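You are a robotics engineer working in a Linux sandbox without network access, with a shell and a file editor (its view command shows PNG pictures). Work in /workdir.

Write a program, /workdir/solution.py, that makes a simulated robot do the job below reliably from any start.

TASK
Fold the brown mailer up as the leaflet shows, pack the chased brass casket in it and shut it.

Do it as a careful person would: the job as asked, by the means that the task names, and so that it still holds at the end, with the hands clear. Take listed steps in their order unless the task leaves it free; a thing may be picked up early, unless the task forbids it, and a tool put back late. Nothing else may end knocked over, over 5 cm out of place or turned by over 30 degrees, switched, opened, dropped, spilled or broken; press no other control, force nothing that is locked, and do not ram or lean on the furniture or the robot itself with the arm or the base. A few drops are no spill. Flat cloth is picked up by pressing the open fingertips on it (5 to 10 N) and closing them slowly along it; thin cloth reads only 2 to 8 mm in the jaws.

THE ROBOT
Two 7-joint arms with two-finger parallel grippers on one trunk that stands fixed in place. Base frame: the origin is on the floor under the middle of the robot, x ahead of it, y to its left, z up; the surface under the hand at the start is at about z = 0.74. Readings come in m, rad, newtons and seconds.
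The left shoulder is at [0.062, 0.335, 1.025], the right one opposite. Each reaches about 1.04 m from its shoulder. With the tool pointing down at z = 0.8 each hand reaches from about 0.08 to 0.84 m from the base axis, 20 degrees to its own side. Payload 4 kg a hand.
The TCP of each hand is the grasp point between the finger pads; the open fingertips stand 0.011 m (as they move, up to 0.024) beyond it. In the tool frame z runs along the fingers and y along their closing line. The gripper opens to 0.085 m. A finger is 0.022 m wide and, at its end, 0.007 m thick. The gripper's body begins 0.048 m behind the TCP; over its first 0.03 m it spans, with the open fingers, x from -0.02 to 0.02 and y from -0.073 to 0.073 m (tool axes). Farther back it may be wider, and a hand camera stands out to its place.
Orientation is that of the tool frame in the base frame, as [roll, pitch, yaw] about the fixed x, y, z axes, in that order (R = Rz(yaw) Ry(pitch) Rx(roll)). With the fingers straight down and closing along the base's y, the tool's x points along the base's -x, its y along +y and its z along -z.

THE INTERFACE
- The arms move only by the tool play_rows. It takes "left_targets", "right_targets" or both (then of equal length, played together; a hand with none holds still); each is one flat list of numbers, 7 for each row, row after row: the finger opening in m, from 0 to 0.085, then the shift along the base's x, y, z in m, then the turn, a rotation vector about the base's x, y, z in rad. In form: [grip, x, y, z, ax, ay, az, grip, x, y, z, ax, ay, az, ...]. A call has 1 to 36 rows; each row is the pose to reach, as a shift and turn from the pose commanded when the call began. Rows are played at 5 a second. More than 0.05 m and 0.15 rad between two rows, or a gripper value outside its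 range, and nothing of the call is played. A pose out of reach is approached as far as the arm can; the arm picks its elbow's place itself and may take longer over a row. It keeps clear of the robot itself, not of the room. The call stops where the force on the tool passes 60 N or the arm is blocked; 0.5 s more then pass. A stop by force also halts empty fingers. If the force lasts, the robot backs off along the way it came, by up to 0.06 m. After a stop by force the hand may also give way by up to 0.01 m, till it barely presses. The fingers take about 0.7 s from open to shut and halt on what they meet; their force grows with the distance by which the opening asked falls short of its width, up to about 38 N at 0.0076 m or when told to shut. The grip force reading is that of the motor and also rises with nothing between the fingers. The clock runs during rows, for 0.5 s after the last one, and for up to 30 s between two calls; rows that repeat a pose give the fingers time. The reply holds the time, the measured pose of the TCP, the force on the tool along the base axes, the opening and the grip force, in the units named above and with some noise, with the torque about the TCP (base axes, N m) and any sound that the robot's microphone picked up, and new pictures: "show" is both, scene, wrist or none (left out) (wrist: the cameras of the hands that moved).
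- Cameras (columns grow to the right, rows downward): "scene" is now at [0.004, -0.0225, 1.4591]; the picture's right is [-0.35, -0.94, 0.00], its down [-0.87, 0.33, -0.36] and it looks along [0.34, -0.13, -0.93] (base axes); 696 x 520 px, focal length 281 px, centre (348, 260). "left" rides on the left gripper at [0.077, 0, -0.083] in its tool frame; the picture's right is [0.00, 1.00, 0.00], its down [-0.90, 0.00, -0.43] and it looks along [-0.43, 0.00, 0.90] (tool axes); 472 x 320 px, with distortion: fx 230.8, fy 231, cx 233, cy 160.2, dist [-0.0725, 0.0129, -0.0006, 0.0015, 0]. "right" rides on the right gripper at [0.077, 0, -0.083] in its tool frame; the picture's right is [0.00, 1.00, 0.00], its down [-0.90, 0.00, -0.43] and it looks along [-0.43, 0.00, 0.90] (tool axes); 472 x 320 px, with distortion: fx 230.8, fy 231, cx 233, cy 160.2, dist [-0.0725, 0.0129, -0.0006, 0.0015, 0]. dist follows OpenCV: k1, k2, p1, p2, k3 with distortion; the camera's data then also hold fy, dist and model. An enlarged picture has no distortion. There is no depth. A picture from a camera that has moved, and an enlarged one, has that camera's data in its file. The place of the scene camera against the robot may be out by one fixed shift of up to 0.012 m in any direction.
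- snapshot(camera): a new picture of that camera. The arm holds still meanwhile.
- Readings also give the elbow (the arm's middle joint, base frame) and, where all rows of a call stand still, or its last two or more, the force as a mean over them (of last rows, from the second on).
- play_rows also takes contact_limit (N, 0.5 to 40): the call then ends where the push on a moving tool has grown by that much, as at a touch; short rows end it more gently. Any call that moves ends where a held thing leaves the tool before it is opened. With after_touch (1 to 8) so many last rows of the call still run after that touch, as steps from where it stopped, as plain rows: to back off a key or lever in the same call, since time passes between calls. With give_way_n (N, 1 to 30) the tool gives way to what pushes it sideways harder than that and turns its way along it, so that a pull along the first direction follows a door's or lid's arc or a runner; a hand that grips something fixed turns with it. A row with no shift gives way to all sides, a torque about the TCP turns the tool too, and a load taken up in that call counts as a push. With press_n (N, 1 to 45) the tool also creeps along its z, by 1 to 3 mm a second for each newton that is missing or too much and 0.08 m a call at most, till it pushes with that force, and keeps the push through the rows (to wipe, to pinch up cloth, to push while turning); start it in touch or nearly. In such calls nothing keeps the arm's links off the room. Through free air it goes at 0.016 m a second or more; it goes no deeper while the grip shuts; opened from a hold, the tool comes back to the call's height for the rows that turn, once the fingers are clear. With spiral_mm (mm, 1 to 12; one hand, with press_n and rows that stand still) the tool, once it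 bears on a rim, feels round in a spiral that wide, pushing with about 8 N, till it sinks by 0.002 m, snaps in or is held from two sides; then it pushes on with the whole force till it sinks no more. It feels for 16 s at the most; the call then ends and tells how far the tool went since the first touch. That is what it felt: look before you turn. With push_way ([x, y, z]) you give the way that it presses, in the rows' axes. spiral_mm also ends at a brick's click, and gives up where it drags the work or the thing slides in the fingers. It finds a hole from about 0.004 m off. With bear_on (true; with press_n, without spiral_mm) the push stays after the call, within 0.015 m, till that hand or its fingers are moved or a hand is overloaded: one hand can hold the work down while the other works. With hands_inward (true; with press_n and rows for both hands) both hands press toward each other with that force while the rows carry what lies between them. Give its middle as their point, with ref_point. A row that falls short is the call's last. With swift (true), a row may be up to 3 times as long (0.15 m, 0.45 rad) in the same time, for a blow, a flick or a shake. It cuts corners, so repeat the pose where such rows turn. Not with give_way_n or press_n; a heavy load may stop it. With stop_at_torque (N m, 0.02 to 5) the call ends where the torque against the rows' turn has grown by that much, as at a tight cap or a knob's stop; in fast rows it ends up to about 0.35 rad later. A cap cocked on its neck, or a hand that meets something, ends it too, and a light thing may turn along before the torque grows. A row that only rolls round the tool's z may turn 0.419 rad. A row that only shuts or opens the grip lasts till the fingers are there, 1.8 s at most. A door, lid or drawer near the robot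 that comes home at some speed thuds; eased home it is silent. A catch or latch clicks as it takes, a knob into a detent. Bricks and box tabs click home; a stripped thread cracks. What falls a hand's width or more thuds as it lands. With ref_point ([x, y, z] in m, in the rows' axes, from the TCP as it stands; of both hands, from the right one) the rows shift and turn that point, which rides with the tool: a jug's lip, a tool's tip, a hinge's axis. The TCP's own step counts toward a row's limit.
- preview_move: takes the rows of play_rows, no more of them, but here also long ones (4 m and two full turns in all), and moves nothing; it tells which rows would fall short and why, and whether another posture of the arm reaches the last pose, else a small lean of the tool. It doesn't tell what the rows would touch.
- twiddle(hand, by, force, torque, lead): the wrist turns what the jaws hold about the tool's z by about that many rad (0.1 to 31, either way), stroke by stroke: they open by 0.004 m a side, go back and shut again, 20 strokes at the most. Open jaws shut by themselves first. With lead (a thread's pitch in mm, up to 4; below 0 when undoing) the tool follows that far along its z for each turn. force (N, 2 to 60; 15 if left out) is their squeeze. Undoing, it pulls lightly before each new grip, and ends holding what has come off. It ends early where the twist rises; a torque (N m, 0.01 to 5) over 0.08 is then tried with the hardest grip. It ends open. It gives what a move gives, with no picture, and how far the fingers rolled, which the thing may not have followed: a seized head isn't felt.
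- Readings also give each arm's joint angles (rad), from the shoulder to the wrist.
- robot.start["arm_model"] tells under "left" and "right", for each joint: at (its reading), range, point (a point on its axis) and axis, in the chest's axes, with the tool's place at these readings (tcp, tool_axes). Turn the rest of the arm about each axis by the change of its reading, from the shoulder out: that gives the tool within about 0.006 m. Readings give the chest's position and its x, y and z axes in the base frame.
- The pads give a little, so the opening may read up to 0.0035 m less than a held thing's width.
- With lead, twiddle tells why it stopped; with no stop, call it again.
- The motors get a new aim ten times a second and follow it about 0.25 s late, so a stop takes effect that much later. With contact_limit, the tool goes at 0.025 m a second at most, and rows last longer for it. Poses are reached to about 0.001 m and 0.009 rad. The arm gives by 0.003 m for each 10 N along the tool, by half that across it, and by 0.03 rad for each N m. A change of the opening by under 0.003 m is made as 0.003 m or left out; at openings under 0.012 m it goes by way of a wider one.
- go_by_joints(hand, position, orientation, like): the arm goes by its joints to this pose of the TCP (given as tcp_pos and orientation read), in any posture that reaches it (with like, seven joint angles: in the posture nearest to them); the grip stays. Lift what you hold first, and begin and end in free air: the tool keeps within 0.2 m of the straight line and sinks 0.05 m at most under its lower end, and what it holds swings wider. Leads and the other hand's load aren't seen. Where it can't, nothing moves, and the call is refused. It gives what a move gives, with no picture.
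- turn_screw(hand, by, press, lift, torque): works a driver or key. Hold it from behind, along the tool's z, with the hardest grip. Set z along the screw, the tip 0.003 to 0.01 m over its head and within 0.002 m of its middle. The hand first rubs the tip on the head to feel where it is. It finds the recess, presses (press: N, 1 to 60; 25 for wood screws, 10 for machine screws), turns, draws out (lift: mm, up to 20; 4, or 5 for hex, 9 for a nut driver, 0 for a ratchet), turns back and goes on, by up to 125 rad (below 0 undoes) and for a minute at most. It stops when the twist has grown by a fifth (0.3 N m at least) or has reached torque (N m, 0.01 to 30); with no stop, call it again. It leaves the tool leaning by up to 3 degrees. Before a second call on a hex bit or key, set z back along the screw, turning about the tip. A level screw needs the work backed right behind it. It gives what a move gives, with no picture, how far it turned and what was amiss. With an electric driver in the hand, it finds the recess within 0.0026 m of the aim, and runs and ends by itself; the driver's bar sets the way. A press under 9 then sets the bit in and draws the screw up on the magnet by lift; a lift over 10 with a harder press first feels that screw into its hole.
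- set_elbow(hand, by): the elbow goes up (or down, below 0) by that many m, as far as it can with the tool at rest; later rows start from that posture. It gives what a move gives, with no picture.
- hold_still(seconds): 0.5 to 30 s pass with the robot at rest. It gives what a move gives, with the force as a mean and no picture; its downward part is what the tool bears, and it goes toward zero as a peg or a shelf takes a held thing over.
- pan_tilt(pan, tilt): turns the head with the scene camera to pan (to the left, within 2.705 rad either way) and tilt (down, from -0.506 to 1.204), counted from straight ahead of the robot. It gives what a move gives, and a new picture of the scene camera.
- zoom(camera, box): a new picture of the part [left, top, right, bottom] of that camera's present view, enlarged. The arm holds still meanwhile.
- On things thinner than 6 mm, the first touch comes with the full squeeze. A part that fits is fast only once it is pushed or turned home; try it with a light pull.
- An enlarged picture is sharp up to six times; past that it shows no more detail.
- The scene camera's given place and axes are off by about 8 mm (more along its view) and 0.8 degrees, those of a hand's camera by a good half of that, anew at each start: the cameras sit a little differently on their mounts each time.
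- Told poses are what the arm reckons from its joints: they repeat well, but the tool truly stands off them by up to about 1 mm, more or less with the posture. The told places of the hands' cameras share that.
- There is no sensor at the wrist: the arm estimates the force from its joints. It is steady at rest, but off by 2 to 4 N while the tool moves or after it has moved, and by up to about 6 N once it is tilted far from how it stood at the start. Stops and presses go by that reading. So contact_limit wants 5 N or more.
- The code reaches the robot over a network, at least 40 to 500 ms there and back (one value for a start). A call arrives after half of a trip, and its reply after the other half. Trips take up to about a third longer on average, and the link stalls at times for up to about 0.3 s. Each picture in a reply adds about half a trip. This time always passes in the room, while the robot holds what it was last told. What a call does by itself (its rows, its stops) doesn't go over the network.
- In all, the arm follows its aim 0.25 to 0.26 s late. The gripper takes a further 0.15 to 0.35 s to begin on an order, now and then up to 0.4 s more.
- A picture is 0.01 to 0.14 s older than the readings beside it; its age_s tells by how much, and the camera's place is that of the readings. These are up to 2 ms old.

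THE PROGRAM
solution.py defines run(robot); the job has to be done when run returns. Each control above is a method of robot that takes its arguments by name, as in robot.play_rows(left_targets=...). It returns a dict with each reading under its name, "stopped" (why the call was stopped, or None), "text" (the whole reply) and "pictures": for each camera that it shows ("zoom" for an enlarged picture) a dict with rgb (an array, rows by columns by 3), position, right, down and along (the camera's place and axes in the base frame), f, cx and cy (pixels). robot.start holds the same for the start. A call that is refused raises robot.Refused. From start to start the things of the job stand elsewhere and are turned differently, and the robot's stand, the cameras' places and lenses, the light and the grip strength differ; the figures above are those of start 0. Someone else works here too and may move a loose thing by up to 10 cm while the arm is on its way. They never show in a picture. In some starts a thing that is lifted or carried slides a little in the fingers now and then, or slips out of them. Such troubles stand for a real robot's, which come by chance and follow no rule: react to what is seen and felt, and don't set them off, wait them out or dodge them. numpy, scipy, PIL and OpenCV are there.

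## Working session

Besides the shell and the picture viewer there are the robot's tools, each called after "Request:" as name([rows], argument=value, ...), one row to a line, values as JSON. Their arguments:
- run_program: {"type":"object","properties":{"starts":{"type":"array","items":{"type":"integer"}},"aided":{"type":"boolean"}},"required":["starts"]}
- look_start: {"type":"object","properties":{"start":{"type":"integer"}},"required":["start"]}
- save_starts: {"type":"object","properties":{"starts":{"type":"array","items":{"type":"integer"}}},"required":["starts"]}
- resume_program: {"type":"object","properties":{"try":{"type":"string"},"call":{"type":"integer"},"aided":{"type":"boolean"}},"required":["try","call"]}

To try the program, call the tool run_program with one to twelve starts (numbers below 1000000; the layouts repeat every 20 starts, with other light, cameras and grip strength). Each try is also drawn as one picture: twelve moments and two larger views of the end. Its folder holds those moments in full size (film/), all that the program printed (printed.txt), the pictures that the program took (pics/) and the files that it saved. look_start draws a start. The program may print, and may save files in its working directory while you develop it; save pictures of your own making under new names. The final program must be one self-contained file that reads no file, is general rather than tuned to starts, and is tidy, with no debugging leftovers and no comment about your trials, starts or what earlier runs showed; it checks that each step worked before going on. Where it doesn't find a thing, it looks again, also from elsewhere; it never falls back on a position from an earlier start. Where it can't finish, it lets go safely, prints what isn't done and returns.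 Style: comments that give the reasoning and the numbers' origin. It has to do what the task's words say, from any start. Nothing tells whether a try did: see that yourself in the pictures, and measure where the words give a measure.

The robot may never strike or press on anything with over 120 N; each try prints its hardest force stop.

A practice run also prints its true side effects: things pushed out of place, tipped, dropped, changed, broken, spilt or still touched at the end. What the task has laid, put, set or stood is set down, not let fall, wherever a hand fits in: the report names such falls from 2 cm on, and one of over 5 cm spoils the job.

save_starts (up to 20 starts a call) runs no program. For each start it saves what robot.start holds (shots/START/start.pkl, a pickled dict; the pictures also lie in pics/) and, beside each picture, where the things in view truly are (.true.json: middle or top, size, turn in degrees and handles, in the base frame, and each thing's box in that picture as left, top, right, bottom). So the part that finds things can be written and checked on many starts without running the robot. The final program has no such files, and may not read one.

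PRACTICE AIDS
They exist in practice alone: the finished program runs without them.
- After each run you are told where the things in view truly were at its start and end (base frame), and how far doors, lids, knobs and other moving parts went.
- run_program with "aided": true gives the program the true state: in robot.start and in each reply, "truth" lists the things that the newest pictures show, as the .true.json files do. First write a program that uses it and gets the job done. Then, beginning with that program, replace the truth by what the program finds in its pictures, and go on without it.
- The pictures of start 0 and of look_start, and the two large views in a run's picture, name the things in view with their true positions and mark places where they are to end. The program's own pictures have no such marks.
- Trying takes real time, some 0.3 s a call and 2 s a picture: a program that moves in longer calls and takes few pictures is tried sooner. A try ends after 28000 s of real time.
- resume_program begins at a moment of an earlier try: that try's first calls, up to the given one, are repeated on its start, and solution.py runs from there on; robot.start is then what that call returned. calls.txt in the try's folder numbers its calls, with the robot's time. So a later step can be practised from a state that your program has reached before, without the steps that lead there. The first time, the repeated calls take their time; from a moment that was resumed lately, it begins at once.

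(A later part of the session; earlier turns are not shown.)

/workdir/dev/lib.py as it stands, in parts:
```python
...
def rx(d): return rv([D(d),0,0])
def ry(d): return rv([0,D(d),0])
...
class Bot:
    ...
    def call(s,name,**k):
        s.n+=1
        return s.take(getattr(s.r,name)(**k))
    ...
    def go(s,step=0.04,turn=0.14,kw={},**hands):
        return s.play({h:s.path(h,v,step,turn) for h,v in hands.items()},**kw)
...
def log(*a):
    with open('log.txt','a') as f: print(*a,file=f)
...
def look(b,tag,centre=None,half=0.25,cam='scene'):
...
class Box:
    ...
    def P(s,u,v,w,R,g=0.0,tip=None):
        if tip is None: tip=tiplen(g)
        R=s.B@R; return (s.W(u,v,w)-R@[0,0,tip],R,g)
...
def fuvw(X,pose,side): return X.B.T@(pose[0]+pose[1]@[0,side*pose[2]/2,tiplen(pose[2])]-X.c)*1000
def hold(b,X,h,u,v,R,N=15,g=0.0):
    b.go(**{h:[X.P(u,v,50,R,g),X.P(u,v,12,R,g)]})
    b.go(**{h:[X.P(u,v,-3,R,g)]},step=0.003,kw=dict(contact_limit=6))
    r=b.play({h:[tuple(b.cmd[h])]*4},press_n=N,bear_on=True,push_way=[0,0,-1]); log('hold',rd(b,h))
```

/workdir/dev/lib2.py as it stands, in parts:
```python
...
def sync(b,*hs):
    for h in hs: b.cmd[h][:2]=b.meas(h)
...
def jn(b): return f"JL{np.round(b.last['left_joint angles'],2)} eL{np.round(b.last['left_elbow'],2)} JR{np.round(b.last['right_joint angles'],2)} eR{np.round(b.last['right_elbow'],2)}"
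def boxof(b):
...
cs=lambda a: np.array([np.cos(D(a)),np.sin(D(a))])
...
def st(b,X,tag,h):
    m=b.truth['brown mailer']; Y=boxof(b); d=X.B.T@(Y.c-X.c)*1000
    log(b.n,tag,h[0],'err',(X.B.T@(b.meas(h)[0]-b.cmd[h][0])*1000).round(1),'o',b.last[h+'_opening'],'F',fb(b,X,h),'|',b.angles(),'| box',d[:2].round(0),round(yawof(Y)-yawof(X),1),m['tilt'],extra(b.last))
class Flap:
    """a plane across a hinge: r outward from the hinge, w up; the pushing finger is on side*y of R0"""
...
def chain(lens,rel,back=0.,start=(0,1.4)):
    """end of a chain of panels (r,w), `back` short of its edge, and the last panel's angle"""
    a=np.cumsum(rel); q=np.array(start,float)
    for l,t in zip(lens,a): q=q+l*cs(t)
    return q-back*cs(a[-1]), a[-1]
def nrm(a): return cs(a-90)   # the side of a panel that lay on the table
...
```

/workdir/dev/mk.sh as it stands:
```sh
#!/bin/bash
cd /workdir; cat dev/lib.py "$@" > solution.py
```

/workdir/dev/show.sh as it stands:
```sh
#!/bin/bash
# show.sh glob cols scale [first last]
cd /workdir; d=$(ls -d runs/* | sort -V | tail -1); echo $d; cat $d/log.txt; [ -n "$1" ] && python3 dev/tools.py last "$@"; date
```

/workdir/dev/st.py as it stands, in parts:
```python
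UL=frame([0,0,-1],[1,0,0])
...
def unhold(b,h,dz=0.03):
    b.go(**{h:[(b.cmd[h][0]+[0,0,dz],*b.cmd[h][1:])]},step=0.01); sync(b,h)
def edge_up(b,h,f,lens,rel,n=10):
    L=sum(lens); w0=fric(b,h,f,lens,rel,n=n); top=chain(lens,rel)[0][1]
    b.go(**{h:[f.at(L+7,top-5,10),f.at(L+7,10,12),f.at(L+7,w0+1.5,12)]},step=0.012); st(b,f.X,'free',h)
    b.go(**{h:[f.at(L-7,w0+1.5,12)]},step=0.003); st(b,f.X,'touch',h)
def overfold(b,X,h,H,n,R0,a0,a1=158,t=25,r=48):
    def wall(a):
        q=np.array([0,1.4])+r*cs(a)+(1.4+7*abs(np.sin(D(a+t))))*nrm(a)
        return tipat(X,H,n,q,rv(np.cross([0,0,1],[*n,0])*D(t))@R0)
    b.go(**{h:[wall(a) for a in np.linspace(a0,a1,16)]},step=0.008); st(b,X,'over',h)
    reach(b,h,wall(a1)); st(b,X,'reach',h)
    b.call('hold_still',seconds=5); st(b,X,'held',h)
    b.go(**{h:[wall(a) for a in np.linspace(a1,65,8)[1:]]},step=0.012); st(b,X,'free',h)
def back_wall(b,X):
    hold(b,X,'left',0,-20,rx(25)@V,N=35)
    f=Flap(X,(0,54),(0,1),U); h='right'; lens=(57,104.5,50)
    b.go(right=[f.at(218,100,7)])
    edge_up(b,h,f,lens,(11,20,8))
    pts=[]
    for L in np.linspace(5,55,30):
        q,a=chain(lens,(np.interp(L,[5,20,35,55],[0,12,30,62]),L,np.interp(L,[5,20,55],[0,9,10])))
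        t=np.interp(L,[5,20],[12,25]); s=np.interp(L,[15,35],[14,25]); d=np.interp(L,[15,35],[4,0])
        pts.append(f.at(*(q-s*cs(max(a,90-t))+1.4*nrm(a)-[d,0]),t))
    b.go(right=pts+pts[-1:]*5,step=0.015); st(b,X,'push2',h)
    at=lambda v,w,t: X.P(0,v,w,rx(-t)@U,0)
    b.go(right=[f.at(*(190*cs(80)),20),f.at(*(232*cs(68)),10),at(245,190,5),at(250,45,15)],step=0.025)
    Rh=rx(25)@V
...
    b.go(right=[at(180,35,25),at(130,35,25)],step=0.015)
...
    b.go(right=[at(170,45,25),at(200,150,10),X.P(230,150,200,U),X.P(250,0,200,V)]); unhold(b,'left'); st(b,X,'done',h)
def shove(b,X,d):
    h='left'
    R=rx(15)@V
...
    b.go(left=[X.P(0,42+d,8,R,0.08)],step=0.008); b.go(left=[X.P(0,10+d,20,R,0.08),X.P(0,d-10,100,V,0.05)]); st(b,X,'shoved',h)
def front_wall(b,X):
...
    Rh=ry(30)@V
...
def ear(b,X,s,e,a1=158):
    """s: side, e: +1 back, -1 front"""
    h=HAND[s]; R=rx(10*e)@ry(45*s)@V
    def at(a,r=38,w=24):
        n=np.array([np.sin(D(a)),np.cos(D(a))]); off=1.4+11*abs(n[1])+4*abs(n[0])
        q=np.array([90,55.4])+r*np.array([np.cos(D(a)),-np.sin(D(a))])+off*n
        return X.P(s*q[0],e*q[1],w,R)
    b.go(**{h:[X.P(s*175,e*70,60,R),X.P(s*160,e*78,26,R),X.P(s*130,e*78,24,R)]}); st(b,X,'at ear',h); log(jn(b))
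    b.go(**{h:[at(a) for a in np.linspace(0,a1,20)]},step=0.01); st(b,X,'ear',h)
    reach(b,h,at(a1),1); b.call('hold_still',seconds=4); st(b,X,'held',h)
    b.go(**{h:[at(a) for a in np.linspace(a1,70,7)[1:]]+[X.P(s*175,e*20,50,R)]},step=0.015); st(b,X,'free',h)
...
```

Request:
resume_program(try="024_start0", call=45, aided=true)

```text
start 0: the program ran to its end; ended at 159 s after 34 calls; force stops 0; side effects: mailer is still touched; mailer lid is still touched; picture: runs/025_start0/film.png
truly, at the start (base frame, m): brown mailer middle [0.385, -0.175, 0.741], turned -42.0 degrees; chased brass casket middle [0.482, 0.148, 0.756], turned -176.0 degrees; brown mailer inside top [0.387, -0.172, 0.743], turned -42.0 degrees; brown mailer right inner wall middle [0.522, -0.299, 0.741], turned to 0.0 degrees (shut 90.0, open 0.0); brown mailer right wall top middle [0.499, -0.278, 0.741], turned to 0.0 degrees (shut 90.0, open 0.0); brown mailer right outer wall middle [0.475, -0.256, 0.741], turned to -0.0 degrees (shut 90.0, open 0.0); brown mailer right front ear middle [0.415, -0.311, 0.741], turned to -0.0 degrees (shut 90.0, open 0.0); brown mailer right back ear middle [0.523, -0.19, 0.741], turned to 0.0 degrees (shut 90.0, open 0.0); brown mailer right lid wing middle [0.571, -0.122, 0.741], turned to 0.0 degrees (shut 90.0, open 0.0); brown mailer tuck flap middle [0.546, 0.004, 0.741], turned to -0.0 degrees (shut 90.0, open 0.0); brown mailer front wall middle [0.33, -0.236, 0.741], turned to 0.0 degrees (shut 90.0, open 0.0); brown mailer back wall middle [0.44, -0.113, 0.741], turned to -0.0 degrees (shut 90.0, open 0.0); brown mailer left lid wing middle [0.418, 0.016, 0.741], turned to 0.0 degrees (shut 90.0, open 0.0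); brown mailer lid middle [0.494, -0.053, 0.741], turned to -0.0 degrees (shut 90.0, open 0.0); leaflet middle [0.798, -0.084, 0.873], turned -101.0 degrees; brown mailer left back ear middle [0.355, -0.038, 0.741], turned to 0.0 degrees (shut 90.0, open 0.0)
truly, at the end (base frame, m): brown mailer middle [0.439, -0.127, 0.741], turned -90.0 degrees; chased brass casket middle [0.482, 0.148, 0.756], turned -176.0 degrees; brown mailer inside top [0.443, -0.127, 0.743], turned -90.0 degrees; brown mailer back wall middle [0.498, -0.126, 0.77], turned to 80.2 degrees (shut 90.0, open 0.0); brown mailer front wall middle [0.357, -0.127, 0.742], turned to 0.6 degrees (shut 90.0, open 0.0); brown mailer left front ear middle [0.357, -0.014, 0.742], turned to 0.0 degrees (shut 90.0, open 0.0); brown mailer lid middle [0.54, -0.126, 0.835], turned to -34.8 degrees (shut 90.0, open 0.0); brown mailer left back ear middle [0.511, -0.018, 0.766], turned to -37.8 degrees (shut 90.0, open 0.0); brown mailer right back ear middle [0.513, -0.235, 0.766], turned to -37.8 degrees (shut 90.0, open 0.0); brown mailer left outer wall middle [0.438, -0.005, 0.742], turned to 0.0 degrees (shut 90.0, open 0.0); brown mailer right outer wall middle [0.44, -0.249, 0.742], turned to 0.1 degrees (shut 90.0, open 0.0); brown mailer left lid wing middle [0.539, -0.023, 0.835], turned to 0.0 degrees (shut 90.0, open 0.0); brown mailer right lid wing middle [0.541, -0.229, 0.835], turned to -0.0 degrees (shut 90.0, open 0.0); brown mailer left wall top middle [0.438, 0.027, 0.742], turned to 0.1 degrees (shut 90.0, open 0.0); brown mailer right front ear middle [0.359, -0.241, 0.742], turned to 0.0 degrees (shut 90.0, open 0.0); brown mailer right wall top middle [0.44, -0.281, 0.742], turned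 to 0.1 degrees (shut 90.0, open 0.0)
truly, parts that move: brown mailer right inner wall turns from 90 (shut) to 0 (open) degrees: 0 at the start, 0 to 0 on the way, 0 at the end; brown mailer right wall top turns from 90 (shut) to 0 (open) degrees: 0 at the start, 0 to 0.1 on the way, 0.1 at the end; brown mailer right outer wall turns from 90 (shut) to 0 (open) degrees: -0 at the start, -0 to 0.1 on the way, 0.1 at the end; brown mailer right front ear turns from 90 (shut) to 0 (open) degrees: -0 at the start, -0 to -0 on the way, 0 at the end; brown mailer right back ear turns from 90 (shut) to 0 (open) degrees: 0 at the start, -75.3 to 0 on the way, -37.8 at the end; brown mailer right lid wing turns from 90 (shut) to 0 (open) degrees: 0 at the start, 0 to 0 on the way, -0 at the end; brown mailer tuck flap turns from 90 (shut) to 0 (open) degrees: -0 at the start, -0 to 6.4 on the way, 0.2 at the end; brown mailer front wall turns from 90 (shut) to 0 (open) degrees: 0 at the start, 0 to 5.1 on the way, 0.6 at the end
```

```bash
cd /workdir; dev/show.sh | sed 's/BW=.*LBE=[-0-9]* L=[-0-9]* RBE=[-0-9]*/&/' | cut -c1-220
```

```text
runs/025_start0
2 begin BW=80 LBE=-39 L=-30 RBE=-39 [0.436, -0.128, 0.741] -89.0 0
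['stopped', 'text', 'time_s', 'left_tcp_pos', 'left_orientation', 'left_force', 'left_moment', 'left_opening', 'left_grasp_force', 'left_joint angles', 'left_elbow', 'right_tcp_pos', 'right_orientation', 'right_force', '
hold r p[ 0.4606 -0.1258  0.7647] F[-8.3 -4.7 39.9] o0.0
10 d=4 t=7 in w0=0.4 l err [ 0.  -3.4  1.2] o 0.0404 F [ 0.5 -6.1  4.8] | BW=80 LBE=-38 L=-35 RBE=-38 | box [-0.  0.] 0.1 0 
11 arc l err [ 0.2 -3.6 -1.8] o 0.0404 F [ 2.  -5.  -0.9] | BW=80 FW=2 LBE=-38 L=-35 RBE=-38 | box [-0.  0.] 0.1 0 
12 wait l err [ 0.1 -3.5 -1.7] o 0.0404 F [ 1.8 -5.  -0.9] | BW=80 FW=2 LBE=-38 L=-35 RBE=-38 | box [-0.  0.] 0.2 0 
13 free l err [-0.4  0.2 -0.7] o 0.0396 F [ 0.2 -0.1  0. ] | BW=80 FW=1 LBE=-38 L=-35 RBE=-38 | box [-0.  0.] 0.2 0 
16 d=4 t=7 in w0=0.6 l err [-0.  -3.2  1.2] o 0.0404 F [ 0.2 -5.5  4.4] | BW=80 FW=1 LBE=-38 L=-35 RBE=-38 | box [0. 0.] 0.0 0 
17 arc l err [-0.4 -3.2 -2.3] o 0.0404 F [ 1.7 -4.5 -3.1] | BW=80 FW=5 LBE=-38 L=-35 RBE=-38 | box [0. 0.] 0.0 0 
18 wait l err [-0.5 -3.1 -2.3] o 0.0404 F [ 1.6 -4.5 -3. ] | BW=80 FW=5 LBE=-38 L=-35 RBE=-38 | box [-0.  0.] -0.2 0 
19 free l err [-0.4 -0.6 -1.1] o 0.0396 F [ 0.1  0.6 -0.3] | BW=80 LBE=-38 L=-35 RBE=-38 | box [-0.  0.] -0.2 0 
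22 d=4 t=7 in w0=0.4 l err [ 0.4 -3.4  1.2] o 0.0408 F [-0.3 -6.2  5.1] | BW=80 LBE=-38 L=-35 RBE=-38 | box [-0.  0.] 0.0 0 
23 arc l err [-0.1 -0.1 -0.6] o 0.0396 F [-0.2  0.5  0.1] | BW=80 LBE=-38 L=-35 RBE=-38 | box [-0.  0.] 0.0 0 
24 free l err [-1.1  0.2 -0. ] o 0.0396 F [ 0.6  0.8 -0.1] | BW=80 LBE=-38 L=-35 RBE=-38 | box [-0.  0.] 0.0 0 
27 d=7 t=7 in w0=0.2 l err [ 0.7 -5.6  1.2] o 0.0412 F [ -1.7 -11.2   5.4] | BW=80 LBE=-38 L=-35 RBE=-38 | box [0. 0.] 0.0 0 
28 arc l err [0.  0.8 0.2] o 0.0396 F [-0.3  0.1 -1.1] | BW=80 LBE=-38 L=-35 RBE=-38 | box [-0.  2.] -0.3 0 
29 free l err [-0.2  1.4  0.2] o 0.0396 F [-0.5  0.2  0.1] | BW=80 LBE=-38 L=-35 RBE=-38 | box [-0.  2.] -0.3 0 
32 d=7 t=3 in w0=0.5 l err [ 1.1 -6.6  1.2] o 0.0416 F [ 0.2 -9.7  5.5] | BW=80 LBE=-38 L=-35 RBE=-38 | box [0. 0.] 0.0 0 
   STOP 33 stopped in row 3 (left hand): the held thing left the tool; the commanded pose is now the 
33 arc l err [0. 0. 0.] o 0.0396 F [ 0.4 -0.2 -0.5] | BW=80 LBE=-38 L=-35 RBE=-38 | box [-0.  0.] -0.2 0 stopped in row 3 (left hand): the held thing left the tool; the commanded pose is now the measured one
34 free l err [-0.4 -0.1  0.4] o 0.0396 F [ 0.3 -0.1 -0.7] | BW=80 LBE=-38 L=-35 RBE=-38 | box [-0.  0.] -0.2 0 
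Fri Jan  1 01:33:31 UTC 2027
```

```bash
cd /workdir
python3 - <<'E'
s=open('dev/st.py').read()
a=s.index("    b.go(right=[at(180,35,25),at(130,35,25)],step=0.015)"); e=s.index("def shove")
s=s[:a]+'''    Rh=rx(25)@V
    unhold(b,'left'); hold(b,X,'left',0,-68,Rh,N=40)
    b.go(right=[at(180,35,25),at(135,45,25)],step=0.015); st(b,X,'behind',h)
    def tipped(be,a):
        q=np.array([-54,1.4])+108*cs(be)+45*cs(be+a)+8*nrm(be+a); return at(*q,25)
    for be,a in ((15,50),(30,52),(48,55)):
        b.go(right=[tipped(be,a)],step=0.008); st(b,X,f'tip {be}',h)
    b.call('hold_still',seconds=2); look(b,'tipped',half=0.3); log(jn(b))
    b.go(right=[tipped(30,40),at(150,90,25),at(215,60,20)],step=0.015); st(b,X,'free',h)
    b.go(left=[X.P(0,-68,25,Rh)],step=0.003); sync(b,'left'); st(b,X,'down',h)
    hold(b,X,'left',0,-20,Rh,N=35)
    b.go(right=[at(180,35,25),at(130,35,25)],step=0.015)
    overfold(b,X,h,(0,54),(0,1),U,55,143)
    b.go(right=[at(170,45,25),at(200,150,10),X.P(230,150,200,U),X.P(250,0,200,V)]); unhold(b,'left'); st(b,X,'done',h)
'''+s[e:]
a=s.index("def front_wall"); e=s.index("def ear(")
s=s[:a]+'''def front_wall(b,X):
    h='left'; at=lambda r,w,t: X.P(-45,-54-r,w,rx(t)@UL,0)
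    b.go(left=[X.P(-100,-110,120,V,0.0),at(75,100,10)])
    Rh=ry(30)@V
    b.go(right=[X.P(120,0,120,Rh),X.P(-10,18,70,Rh)])
    hold(b,X,'right',-10,18,Rh,N=35); log(jn(b))
    b.go(left=[at(72,9,20)],step=0.02); st(b,X,'round',h)
    overfold(b,X,h,(-45,-54),(0,-1),UL,20,143); log(jn(b))
    b.go(left=[at(50,60,15),at(50,120,10),X.P(-160,-100,150,V)]); unhold(b,'right')
'''+s[e:]
s=s.replace("""    b.go(left=[X.P(0,0,40,V,0),X.P(0,10,30,V,0.08),X.P(0,30,6,V,0.08)])
    b.go(left=[X.P(0,41+d,6,V,0.08)],step=0.008); b.go(left=[X.P(0,10+d,20,V,0.08),X.P(0,d-10,100,V,0.05)])""","""    R=rx(15)@V
    b.go(left=[X.P(0,0,40,R,0),X.P(0,10,30,R,0.08),X.P(0,30,8,R,0.08)])
    b.go(left=[X.P(0,42+d,8,R,0.08)],step=0.008); b.go(left=[X.P(0,10+d,20,R,0.08),X.P(0,d-10,100,V,0.05)])""")
open('dev/st.py','w').write(s)
E
cat > dev/r.py <<'E'
def run(robot):
    b=Bot(robot); look(b,'begin',centre=[0.4,-0.13,0.74]); X=boxof(b)
    back_wall(b,X); X=boxof(b)
    shove(b,X,90); look(b,'shoved'); X=boxof(b); log('CALL',b.n)
    front_wall(b,X); look(b,'front'); X=boxof(b); log('CALL',b.n)
E
dev/mk.sh dev/lib2.py dev/kin.py dev/st.py dev/r.py
```

```text
(no output)
```

Request:
resume_program(try="016_start0", call=18, aided=true)

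```text
start 0: the program ran to its end; ended at 161 s after 54 calls; force stops 0; side effects: none; picture: runs/026_start0/film.png
truly, at the start (base frame, m): brown mailer middle [0.385, -0.175, 0.741], turned -42.0 degrees; chased brass casket middle [0.482, 0.148, 0.756], turned -176.0 degrees; brown mailer inside top [0.387, -0.172, 0.743], turned -42.0 degrees; brown mailer right inner wall middle [0.522, -0.299, 0.741], turned to 0.0 degrees (shut 90.0, open 0.0); brown mailer right wall top middle [0.499, -0.278, 0.741], turned to 0.0 degrees (shut 90.0, open 0.0); brown mailer right outer wall middle [0.475, -0.256, 0.741], turned to -0.0 degrees (shut 90.0, open 0.0); brown mailer right front ear middle [0.415, -0.311, 0.741], turned to -0.0 degrees (shut 90.0, open 0.0); brown mailer right back ear middle [0.523, -0.19, 0.741], turned to 0.0 degrees (shut 90.0, open 0.0); brown mailer right lid wing middle [0.571, -0.122, 0.741], turned to 0.0 degrees (shut 90.0, open 0.0); brown mailer tuck flap middle [0.546, 0.004, 0.741], turned to -0.0 degrees (shut 90.0, open 0.0); brown mailer front wall middle [0.33, -0.236, 0.741], turned to 0.0 degrees (shut 90.0, open 0.0); brown mailer back wall middle [0.44, -0.113, 0.741], turned to -0.0 degrees (shut 90.0, open 0.0); brown mailer left lid wing middle [0.418, 0.016, 0.741], turned to 0.0 degrees (shut 90.0, open 0.0); brown mailer lid middle [0.494, -0.053, 0.741], turned to -0.0 degrees (shut 90.0, open 0.0); leaflet middle [0.798, -0.084, 0.873], turned -101.0 degrees; brown mailer left back ear middle [0.355, -0.038, 0.741], turned to 0.0 degrees (shut 90.0, open 0.0)
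truly, at the end (base frame, m): brown mailer middle [0.434, -0.129, 0.741], turned -89.0 degrees; chased brass casket middle [0.482, 0.148, 0.756], turned -176.0 degrees; brown mailer inside top [0.438, -0.129, 0.743], turned -89.0 degrees; brown mailer back wall middle [0.497, -0.128, 0.769], turned to 71.3 degrees (shut 90.0, open 0.0); brown mailer lid middle [0.535, -0.127, 0.839], turned to -15.0 degrees (shut 90.0, open 0.0); brown mailer front wall middle [0.352, -0.13, 0.742], turned to 0.0 degrees (shut 90.0, open 0.0); brown mailer right back ear middle [0.499, -0.241, 0.767], turned to -3.3 degrees (shut 90.0, open 0.0); brown mailer left back ear middle [0.496, -0.014, 0.767], turned to -3.3 degrees (shut 90.0, open 0.0); brown mailer right outer wall middle [0.436, -0.251, 0.742], turned to 0.0 degrees (shut 90.0, open 0.0); brown mailer left outer wall middle [0.432, -0.007, 0.742], turned to 0.0 degrees (shut 90.0, open 0.0); brown mailer right lid wing middle [0.537, -0.23, 0.84], turned to -0.0 degrees (shut 90.0, open 0.0); brown mailer left lid wing middle [0.534, -0.024, 0.84], turned to 0.0 degrees (shut 90.0, open 0.0); brown mailer right front ear middle [0.354, -0.243, 0.742], turned to 0.0 degrees (shut 90.0, open 0.0); brown mailer left front ear middle [0.351, -0.016, 0.742], turned to 0.1 degrees (shut 90.0, open 0.0); brown mailer right wall top middle [0.436, -0.283, 0.742], turned to 0.1 degrees (shut 90.0, open 0.0); brown mailer left wall top middle [0.432, 0.025, 0.742], turned to 0.1 degrees (shut 90.0, open 0.0)
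truly, parts that move: brown mailer right inner wall turns from 90 (shut) to 0 (open) degrees: 0 at the start, 0 to 0 on the way, -0 at the end; brown mailer right wall top turns from 90 (shut) to 0 (open) degrees: 0 at the start, 0 to 0.1 on the way, 0.1 at the end; brown mailer right outer wall turns from 90 (shut) to 0 (open) degrees: -0 at the start, -0 to 2 on the way, 0 at the end; brown mailer right front ear turns from 90 (shut) to 0 (open) degrees: -0 at the start, -0 to -0 on the way, 0 at the end; brown mailer right back ear turns from 90 (shut) to 0 (open) degrees: 0 at the start, -16 to 0 on the way, -3.3 at the end; brown mailer right lid wing turns from 90 (shut) to 0 (open) degrees: 0 at the start, 0 to 0 on the way, -0 at the end; brown mailer tuck flap turns from 90 (shut) to 0 (open) degrees: -0 at the start, -0 to 6.4 on the way, -0 at the end; brown mailer front wall turns from 90 (shut) to 0 (open) degrees: 0 at the start, 0 to 11 on the way, 0 at the end
```

```bash
cd /workdir; dev/show.sh '*zoom' 3 0.7 -3 | cut -c1-200 | tail -n +8
```

```text
13 touch r err [-0.3  4.8  1.5] o 0.0516 F [-1.6  8.3  0.1] | L=4 | box [ 1. -0.] 0.0 0 
14 push2 r err [-1.  -0.4 -1.4] o 0.0504 F [1.6 0.8 0.3] | BW=86 L=24 TF=2 | box [ 1. -0.] -0.3 0 
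hold l p[ 0.2681 -0.1315  0.7683] F[-5.2 11.7 40.2] o0.0
20 behind r err [-1.  -1.8 -1.3] o 0.0 F [-0.6  0.1  0.1] | BW=59 L=14 TF=1 | box [ 1. -0.] -0.2 1 
21 tip 15 r err [-0.7 -1.  -1.6] o 0.0 F [-0.7  1.3  1. ] | BW=73 FW=6 LOW=1 L=16 ROW=1 TF=1 | box [ 1. -1.] 0.0 6 
22 tip 30 r err [-0.5 -0.8 -0.9] o 0.0 F [-0.7  2.  -1.2] | BW=79 FW=11 LOW=2 L=15 ROW=2 TF=1 | box [ 1. -1.] -0.3 11 
23 tip 48 r err [-0.7 -1.1 -0.7] o 0.0 F [0.3 1.4 1. ] | BW=93 FW=10 LOW=2 L=16 ROW=2 TF=1 | box [ 1. -1.] -0.3 10 
25 tipped BW=93 FW=10 LOW=2 L=16 ROW=2 TF=1 [0.345, -0.131, 0.75] -89.0 10
JL[ 1.29  0.82 -0.18  1.77  0.94  0.73  0.93] eL[0.15 0.04 1.31] JR[ 0.02  0.73 -0.68  1.62  0.19  1.29  0.87] eR[ 0.34 -0.33  1.34]
26 free r err [-0.5 -1.4 -1.6] o 0.0 F [-0.6 -1.9  2. ] | BW=48 L=12 TF=1 | box [ 1. -0.] -0.2 0 
27 down r err [-0.5 -1.1 -1.3] o 0.0 F [ 0.4 -1.3  1.1] | BW=48 L=12 TF=1 | box [ 1. -0.] -0.2 0 
hold l p[ 0.3164 -0.1302  0.7682] F[-5.8 10.4 35.1] o0.0
32 over r err [-0.7  4.2  3.5] o 0.0 F [ 1.  10.   8.3] | BW=134 L=-25 | box [ 1. -0.] -0.3 0 
34 reach r err [-2.   8.3  4.3] o 0.0 F [-1.  13.2 10.2] | BW=141 LBE=-13 L=-35 RBE=-13 | box [ 2. -0.] -0.3 0 
35 held r err [-1.8  7.4  3.7] o 0.0 F [-1.2 13.4  8.1] | BW=142 LBE=-16 L=-36 RBE=-16 | box [ 2. -0.] -0.3 0 
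36 free r err [-0.8 -1.6 -1. ] o 0.0 F [ 0.6 -1.9  0.4] | BW=96 LBE=-3 L=-15 RBE=-3 | box [ 2. -0.] -0.3 0 
38 done r err [ 0.  -0.9 -1.2] o 0.0 F [ 0.1  0.3 -0.1] | BW=80 LBE=-3 L=-15 RBE=-3 | box [ 2. -0.] -0.2 0 
41 shoved l err [-0.6 -0.6  0.6] o 0.0501 F [ 1.5  0.6 -1.5] | BW=71 LBE=-3 L=-15 RBE=-3 | box [-2. 88.] 0.2 0 
42 shoved BW=71 LBE=-3 L=-15 RBE=-3 [0.434, -0.129, 0.741] -89.0 0
CALL 42
hold r p[ 0.4507 -0.1312  0.7638] F[-9.  -8.  36.6] o0.0
JL[ 1.05  0.57 -0.14  1.74  0.34  0.8   0.15] eL[0.18 0.14 1.38] JR[-0.48  1.03 -0.91  2.02  0.65  0.35  2.47] eR[ 0.37 -0.5   1.24]
48 round l err [-0.1 -1.2  0.3] o 0.0 F [-0.9 -0.3  0.6] | BW=71 LBE=-3 L=-15 RBE=-3 | box [0. 0.] -0.1 0 
49 over l err [-0.   0.1 -0.5] o 0.0 F [-0.7 -0.8  0.9] | BW=71 LBE=-3 L=-15 RBE=-3 | box [0. 0.] -0.1 0 
49 reach l err [-0.   0.1 -0.5] o 0.0 F [-0.7 -0.8  0.9] | BW=71 LBE=-3 L=-15 RBE=-3 | box [0. 0.] -0.1 0 
50 held l err [ 0.1 -0.3 -0.3] o 0.0 F [-0.7 -0.8  0.9] | BW=71 LBE=-3 L=-15 RBE=-3 | box [-0.  0.] -0.2 0 
51 free l err [-0.7  0.3  0.6] o 0.0 F [-0.1  0.3  0.4] | BW=71 LBE=-3 L=-15 RBE=-3 | box [-0.  0.] -0.2 0 
JL[ 1.34  0.7   0.18  1.87  0.63  0.52 -0.21] eL[0.13 0.07 1.35] JR[-0.48  1.03 -0.91  2.02  0.65  0.35  2.47] eR[ 0.37 -0.5   1.25]
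54 front BW=71 LBE=-3 L=-15 RBE=-3 [0.434, -0.129, 0.741] -89.0 0
CALL 54
/workdir/runs/026_start0 3
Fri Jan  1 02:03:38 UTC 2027
```

```bash
cd /workdir
python3 - <<'E'
s=open('dev/st.py').read()
a=s.index("def back_wall"); e=s.index("def shove")
s=s[:a]+'''def break_front(b,X):
    Rh=rx(25)@V
    hold(b,X,'left',0,-62,Rh,N=35)
    f=Flap(X,(0,54),(0,1),U); h='right'; lens=(57,104.5,50)
    b.go(right=[f.at(218,100,7)])
    edge_up(b,h,f,lens,(11,20,8))
    def pose(be,BW,L,TF,t,s,d):
        q,a=chain((108,*lens),(be,BW,L,TF),start=(-108,1.4))
        return f.at(*(q-s*cs(max(a,90-t))+1.4*nrm(a)-[d,0]),t)
    key=np.array([(0,0,5,0,12,14,4),(0,12,20,9,25,14,3),(10,12,20,5,25,22,0),(25,12,20,3,22,27,0),(44,12,20,3,15,27,0)],float)
    for k0,k1 in zip(key,key[1:]):
        b.go(right=[pose(*(k0+(k1-k0)*t)) for t in np.linspace(0,1,9)[1:]],step=0.015); st(b,X,f'tip {k1[0]}',h)
    b.call('hold_still',seconds=1); look(b,'tipped',half=0.3); log(jn(b))
    b.go(right=[pose(30,8,15,3,15,25,0),pose(18,4,10,0,10,15,0),pose(15,3,10,0,5,0,-20)],step=0.02); st(b,X,'free',h)
    b.go(left=[X.P(0,-62,25,Rh)],step=0.003); sync(b,'left'); st(b,X,'down',h)
def back_wall(b,X):
    hold(b,X,'left',0,-20,rx(25)@V,N=35)
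    f=Flap(X,(0,54),(0,1),U); h='right'; lens=(57,104.5,50)
    b.go(right=[f.at(220,110,7),f.at(220,8,15),f.at(216,3,25)],step=0.025)
    b.go(right=[f.at(180,3,25)],step=0.004,kw=dict(contact_limit=5)); st(b,X,f'touch {fuvw(X,b.cmd[h],1).round(1)}',h)
    r0=fuvw(X,b.cmd[h],1)[1]-54
    pts=[]
    for L in np.linspace(13,55,28):
        q,a=chain(lens,(np.interp(L,[13,20,35,55],[0,12,30,62]),L,np.interp(L,[13,20,55],[0,9,10])))
        t=25; s=np.interp(L,[15,35],[25,27]); d=np.interp(L,[15,35],[4,0])
        pts.append(f.at(*(q-s*cs(max(a,90-t))+1.4*nrm(a)-[d,0]),t))
    b.go(right=pts+pts[-1:]*5,step=0.015); st(b,X,'push2',h)
    at=lambda v,w,t: X.P(0,v,w,rx(-t)@U,0)
    b.go(right=[f.at(*(190*cs(80)),20),f.at(*(232*cs(68)),10),at(245,190,5),at(250,45,15)],step=0.025)
    b.go(right=[at(180,35,25),at(130,35,25)],step=0.015)
    overfold(b,X,h,(0,54),(0,1),U,55,143)
    b.go(right=[at(170,45,25),at(200,150,10),X.P(230,150,200,U),X.P(250,0,200,V)]); unhold(b,'left'); st(b,X,'done',h)
'''+s[e:]
open('dev/st.py','w').write(s)
s=open('dev/r.py').read()
s=s.replace("    back_wall(b,X)","    break_front(b,X); X=boxof(b); log('CALL',b.n)\n    back_wall(b,X)")
open('dev/r.py','w').write(s)
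E
dev/mk.sh dev/lib2.py dev/kin.py dev/st.py dev/r.py
```

```text
(no output)
```

Request:
resume_program(try="016_start0", call=18, aided=true)

```text
start 0: the program ran to its end; ended at 164 s after 55 calls; force stops 0; side effects: none; picture: runs/027_start0/film.png
truly, at the start (base frame, m): brown mailer middle [0.385, -0.175, 0.741], turned -42.0 degrees; chased brass casket middle [0.482, 0.148, 0.756], turned -176.0 degrees; brown mailer inside top [0.387, -0.172, 0.743], turned -42.0 degrees; brown mailer right inner wall middle [0.522, -0.299, 0.741], turned to 0.0 degrees (shut 90.0, open 0.0); brown mailer right wall top middle [0.499, -0.278, 0.741], turned to 0.0 degrees (shut 90.0, open 0.0); brown mailer right outer wall middle [0.475, -0.256, 0.741], turned to -0.0 degrees (shut 90.0, open 0.0); brown mailer right front ear middle [0.415, -0.311, 0.741], turned to -0.0 degrees (shut 90.0, open 0.0); brown mailer right back ear middle [0.523, -0.19, 0.741], turned to 0.0 degrees (shut 90.0, open 0.0); brown mailer right lid wing middle [0.571, -0.122, 0.741], turned to 0.0 degrees (shut 90.0, open 0.0); brown mailer tuck flap middle [0.546, 0.004, 0.741], turned to -0.0 degrees (shut 90.0, open 0.0); brown mailer front wall middle [0.33, -0.236, 0.741], turned to 0.0 degrees (shut 90.0, open 0.0); brown mailer back wall middle [0.44, -0.113, 0.741], turned to -0.0 degrees (shut 90.0, open 0.0); brown mailer left lid wing middle [0.418, 0.016, 0.741], turned to 0.0 degrees (shut 90.0, open 0.0); brown mailer lid middle [0.494, -0.053, 0.741], turned to -0.0 degrees (shut 90.0, open 0.0); leaflet middle [0.798, -0.084, 0.873], turned -101.0 degrees; brown mailer left back ear middle [0.355, -0.038, 0.741], turned to 0.0 degrees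 (shut 90.0, open 0.0)
truly, at the end (base frame, m): brown mailer middle [0.436, -0.129, 0.741], turned -90.0 degrees; chased brass casket middle [0.482, 0.148, 0.756], turned -176.0 degrees; brown mailer inside top [0.44, -0.129, 0.743], turned -90.0 degrees; brown mailer back wall middle [0.5, -0.129, 0.769], turned to 71.0 degrees (shut 90.0, open 0.0); brown mailer front wall middle [0.378, -0.13, 0.769], turned to 81.7 degrees (shut 90.0, open 0.0); brown mailer lid middle [0.538, -0.129, 0.839], turned to -15.1 degrees (shut 90.0, open 0.0); brown mailer right back ear middle [0.502, -0.242, 0.767], turned to -4.4 degrees (shut 90.0, open 0.0); brown mailer left back ear middle [0.5, -0.015, 0.767], turned to -4.4 degrees (shut 90.0, open 0.0); brown mailer right outer wall middle [0.437, -0.251, 0.742], turned to 0.0 degrees (shut 90.0, open 0.0); brown mailer left outer wall middle [0.436, -0.007, 0.742], turned to 0.0 degrees (shut 90.0, open 0.0); brown mailer right front ear middle [0.379, -0.243, 0.768], turned to -1.0 degrees (shut 90.0, open 0.0); brown mailer left front ear middle [0.377, -0.016, 0.768], turned to -1.0 degrees (shut 90.0, open 0.0); brown mailer right lid wing middle [0.54, -0.231, 0.839], turned to -0.0 degrees (shut 90.0, open 0.0); brown mailer left lid wing middle [0.538, -0.026, 0.839], turned to -0.0 degrees (shut 90.0, open 0.0); brown mailer right wall top middle [0.438, -0.283, 0.742], turned to 0.1 degrees (shut 90.0, open 0.0); brown mailer left wall top middle [0.435, 0.025, 0.742], turned to 0.1 degrees (shut 90.0, open 0.0)
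truly, parts that move: brown mailer right inner wall turns from 90 (shut) to 0 (open) degrees: 0 at the start, 0 to 0 on the way, -0 at the end; brown mailer right wall top turns from 90 (shut) to 0 (open) degrees: 0 at the start, 0 to 0.1 on the way, 0.1 at the end; brown mailer right outer wall turns from 90 (shut) to 0 (open) degrees: -0 at the start, -0 to 5.5 on the way, 0 at the end; brown mailer right front ear turns from 90 (shut) to 0 (open) degrees: -0 at the start, -8.8 to 0.1 on the way, -1 at the end; brown mailer right back ear turns from 90 (shut) to 0 (open) degrees: 0 at the start, -16.8 to 0 on the way, -4.4 at the end; brown mailer right lid wing turns from 90 (shut) to 0 (open) degrees: 0 at the start, 0 to 0 on the way, -0 at the end; brown mailer tuck flap turns from 90 (shut) to 0 (open) degrees: -0 at the start, -0 to 6.9 on the way, -0 at the end; brown mailer front wall turns from 90 (shut) to 0 (open) degrees: 0 at the start, 0 to 139 on the way, 81.7 at the end
```

```bash
cd /workdir; dev/show.sh '*zoom' 3 0.7 -3 | cut -c1-200 | tail -n +4
```

```text
9 in w0=0.0 r err [-0.3  3.3  1.2] o 0.0516 F [-0.6  9.1  1.7] |  | box [ 1. -0.] -0.0 0 
10 arc r err [-0.   3.1  0.6] o 0.0512 F [-1.1  6.7  0.3] | BW=5 L=8 TF=4 | box [ 1. -0.] 0.0 0 
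11 arc r err [0.2 2.  1. ] o 0.0512 F [-0.6  5.5  2.2] | BW=10 L=22 TF=7 | box [ 1. -0.] 0.0 0 
12 free r err [-0.1 -1.8 -1. ] o 0.0504 F [-0.8 -1.4  1.2] | BW=-1 L=3 | box [ 1. -0.] 0.0 0 
13 touch r err [-0.1  4.6  1. ] o 0.0516 F [-1.7  9.2  0.3] | BW=-1 L=4 | box [ 1. -0.] 0.0 0 
14 tip 0.0 r err [ 0.4 -1.1 -0.6] o 0.0504 F [-0.7  1.1 -0.1] | BW=9 FW=6 LOW=1 L=17 ROW=1 TF=3 | box [ 2. -1.] -0.3 6 
15 tip 10.0 r err [ 0.1 -2.  -1. ] o 0.0504 F [-0.4  1.1  0. ] | BW=11 FW=12 LOW=2 L=17 ROW=2 TF=3 | box [ 2. -2.] -0.1 13 
16 tip 25.0 r err [ 0.1 -2.7 -1.1] o 0.0504 F [ 0.9  1.2 -0.2] | BW=15 FW=23 LOW=4 L=21 ROW=4 TF=4 | box [ 2. -5.] -0.3 23 
17 tip 44.0 r err [ 0.3 -2.2 -1.6] o 0.0504 F [0.4 0.5 1.2] | BW=13 FW=44 LOW=6 L=18 ROW=6 TF=3 | box [  2. -16.] -0.2 44 
19 tipped BW=13 FW=44 LOW=6 L=18 ROW=6 TF=3 [0.331, -0.132, 0.779] -89.0 44
JL[ 1.27  0.83 -0.19  1.76  0.94  0.73  0.96] eL[0.16 0.04 1.31] JR[ 0.02  0.53 -0.69  1.42  0.17  1.52  0.89] eR[ 0.27 -0.33  1.39]
20 free r err [ 0.3 -2.  -1.8] o 0.0504 F [ 0.7 -1.9  1.1] | FW=12 LOW=3 L=7 ROW=3 TF=1 | box [ 2. -1.] -0.2 12 
21 down r err [ 0.6 -2.  -1.7] o 0.0504 F [ 0.2 -2.3  0.8] | FW=16 L=6 TF=1 | box [ 1. -0.] -0.5 0 
CALL 21
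hold l p[ 0.3162 -0.1308  0.7683] F[-5.8 10.6 35.9] o0.0
26 touch [  2.2 256.1   1.9] r err [0. 0. 0.] o 0.0504 F [-0.1 -0.1  1.6] | FW=16 L=7 TF=1 | box [ 0. -0.] 0.0 0 stopped in row 6 (right hand): the force on the tool changed by as much as was asked; t
28 push2 r err [-1.   0.2  0.2] o 0.0504 F [0.1 1.6 2.6] | BW=88 FW=16 L=20 TF=2 | box [ 1. -0.] 0.2 0 
31 over r err [-1.2  4.6  3.8] o 0.0 F [-0.2  8.3  9.4] | BW=134 FW=16 L=-24 | box [1. 0.] 0.0 0 
   OFF 33 right 0.0115 0.021 
33 reach r err [-4.4  9.3  5.2] o 0.0 F [-3.8 13.3 10.6] | BW=141 FW=16 LBE=-13 L=-35 RBE=-13 | box [1. 0.] 0.0 0 
34 held r err [-4.1  8.6  4.6] o 0.0 F [-3.7 12.7  9.4] | BW=142 FW=16 LBE=-17 L=-37 RBE=-17 | box [ 1. -0.] 0.2 0 
35 free r err [-1.5  0.  -0.1] o 0.0 F [-0.4 -0.5  1.2] | BW=96 FW=16 LBE=-4 L=-15 RBE=-4 | box [ 1. -0.] 0.3 0 
37 done r err [-1.6 -0.2 -0.1] o 0.0 F [-0.1 -0.2 -0.4] | BW=80 FW=16 LBE=-4 L=-15 RBE=-4 | box [ 1. -0.] 0.1 0 
40 shoved l err [ 0.5 -0.2  0.2] o 0.0501 F [ 0.6 -0.5 -0.3] | BW=71 FW=16 LBE=-4 L=-15 RBE=-4 | box [-1. 88.] 0.1 0 
41 shoved BW=71 FW=16 LBE=-4 L=-15 RBE=-4 [0.434, -0.129, 0.741] -89.0 0
CALL 41
hold r p[ 0.452  -0.1299  0.7639] F[-6.9 -3.8 35.5] o0.0
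JL[ 1.04  0.57 -0.15  1.74  0.34  0.79  0.16] eL[0.18 0.14 1.38] JR[-0.47  1.02 -0.89  2.02  0.63  0.34  2.47] eR[ 0.37 -0.5   1.25]
47 round l err [0.4 0.2 0.3] o 0.0 F [-0.2  1.   0.9] | BW=71 FW=16 LBE=-4 L=-15 RBE=-4 | box [-0. -0.] 0.0 0 
48 over l err [ 1.1 -1.5  2.2] o 0.0 F [-1.4 -3.5  5. ] | BW=71 FW=136 LBE=-4 LFE=-2 L=-15 RBE=-4 RFE=-2 | box [-0.  4.] -0.1 0 
50 reach l err [ 4.1 -1.9  3.2] o 0.0 F [ 2.3 -3.5  7.2] | BW=71 FW=139 LBE=-4 LFE=-8 L=-15 RBE=-4 RFE=-8 | box [-0.  4.] -0.2 0 
51 held l err [ 4.  -1.7  3.1] o 0.0 F [ 2.2 -3.2  6.9] | BW=71 FW=139 LBE=-4 LFE=-9 L=-15 RBE=-4 RFE=-9 | box [-0.  4.] -0.3 0 
52 free l err [ 0.7 -0.5  0.3] o 0.0 F [0.1 0.7 0.2] | BW=71 FW=82 LBE=-4 LFE=-1 L=-15 RBE=-4 RFE=-1 | box [0. 4.] -0.3 0 
JL[ 1.33  0.7   0.17  1.87  0.63  0.51 -0.2 ] eL[0.13 0.07 1.35] JR[-0.47  1.02 -0.89  2.01  0.64  0.34  2.47] eR[ 0.37 -0.5   1.25]
55 front BW=71 FW=82 LBE=-4 LFE=-1 L=-15 RBE=-4 RFE=-1 [0.436, -0.129, 0.741] -90.0 0
CALL 55
/workdir/runs/027_start0 3
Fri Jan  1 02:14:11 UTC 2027
```

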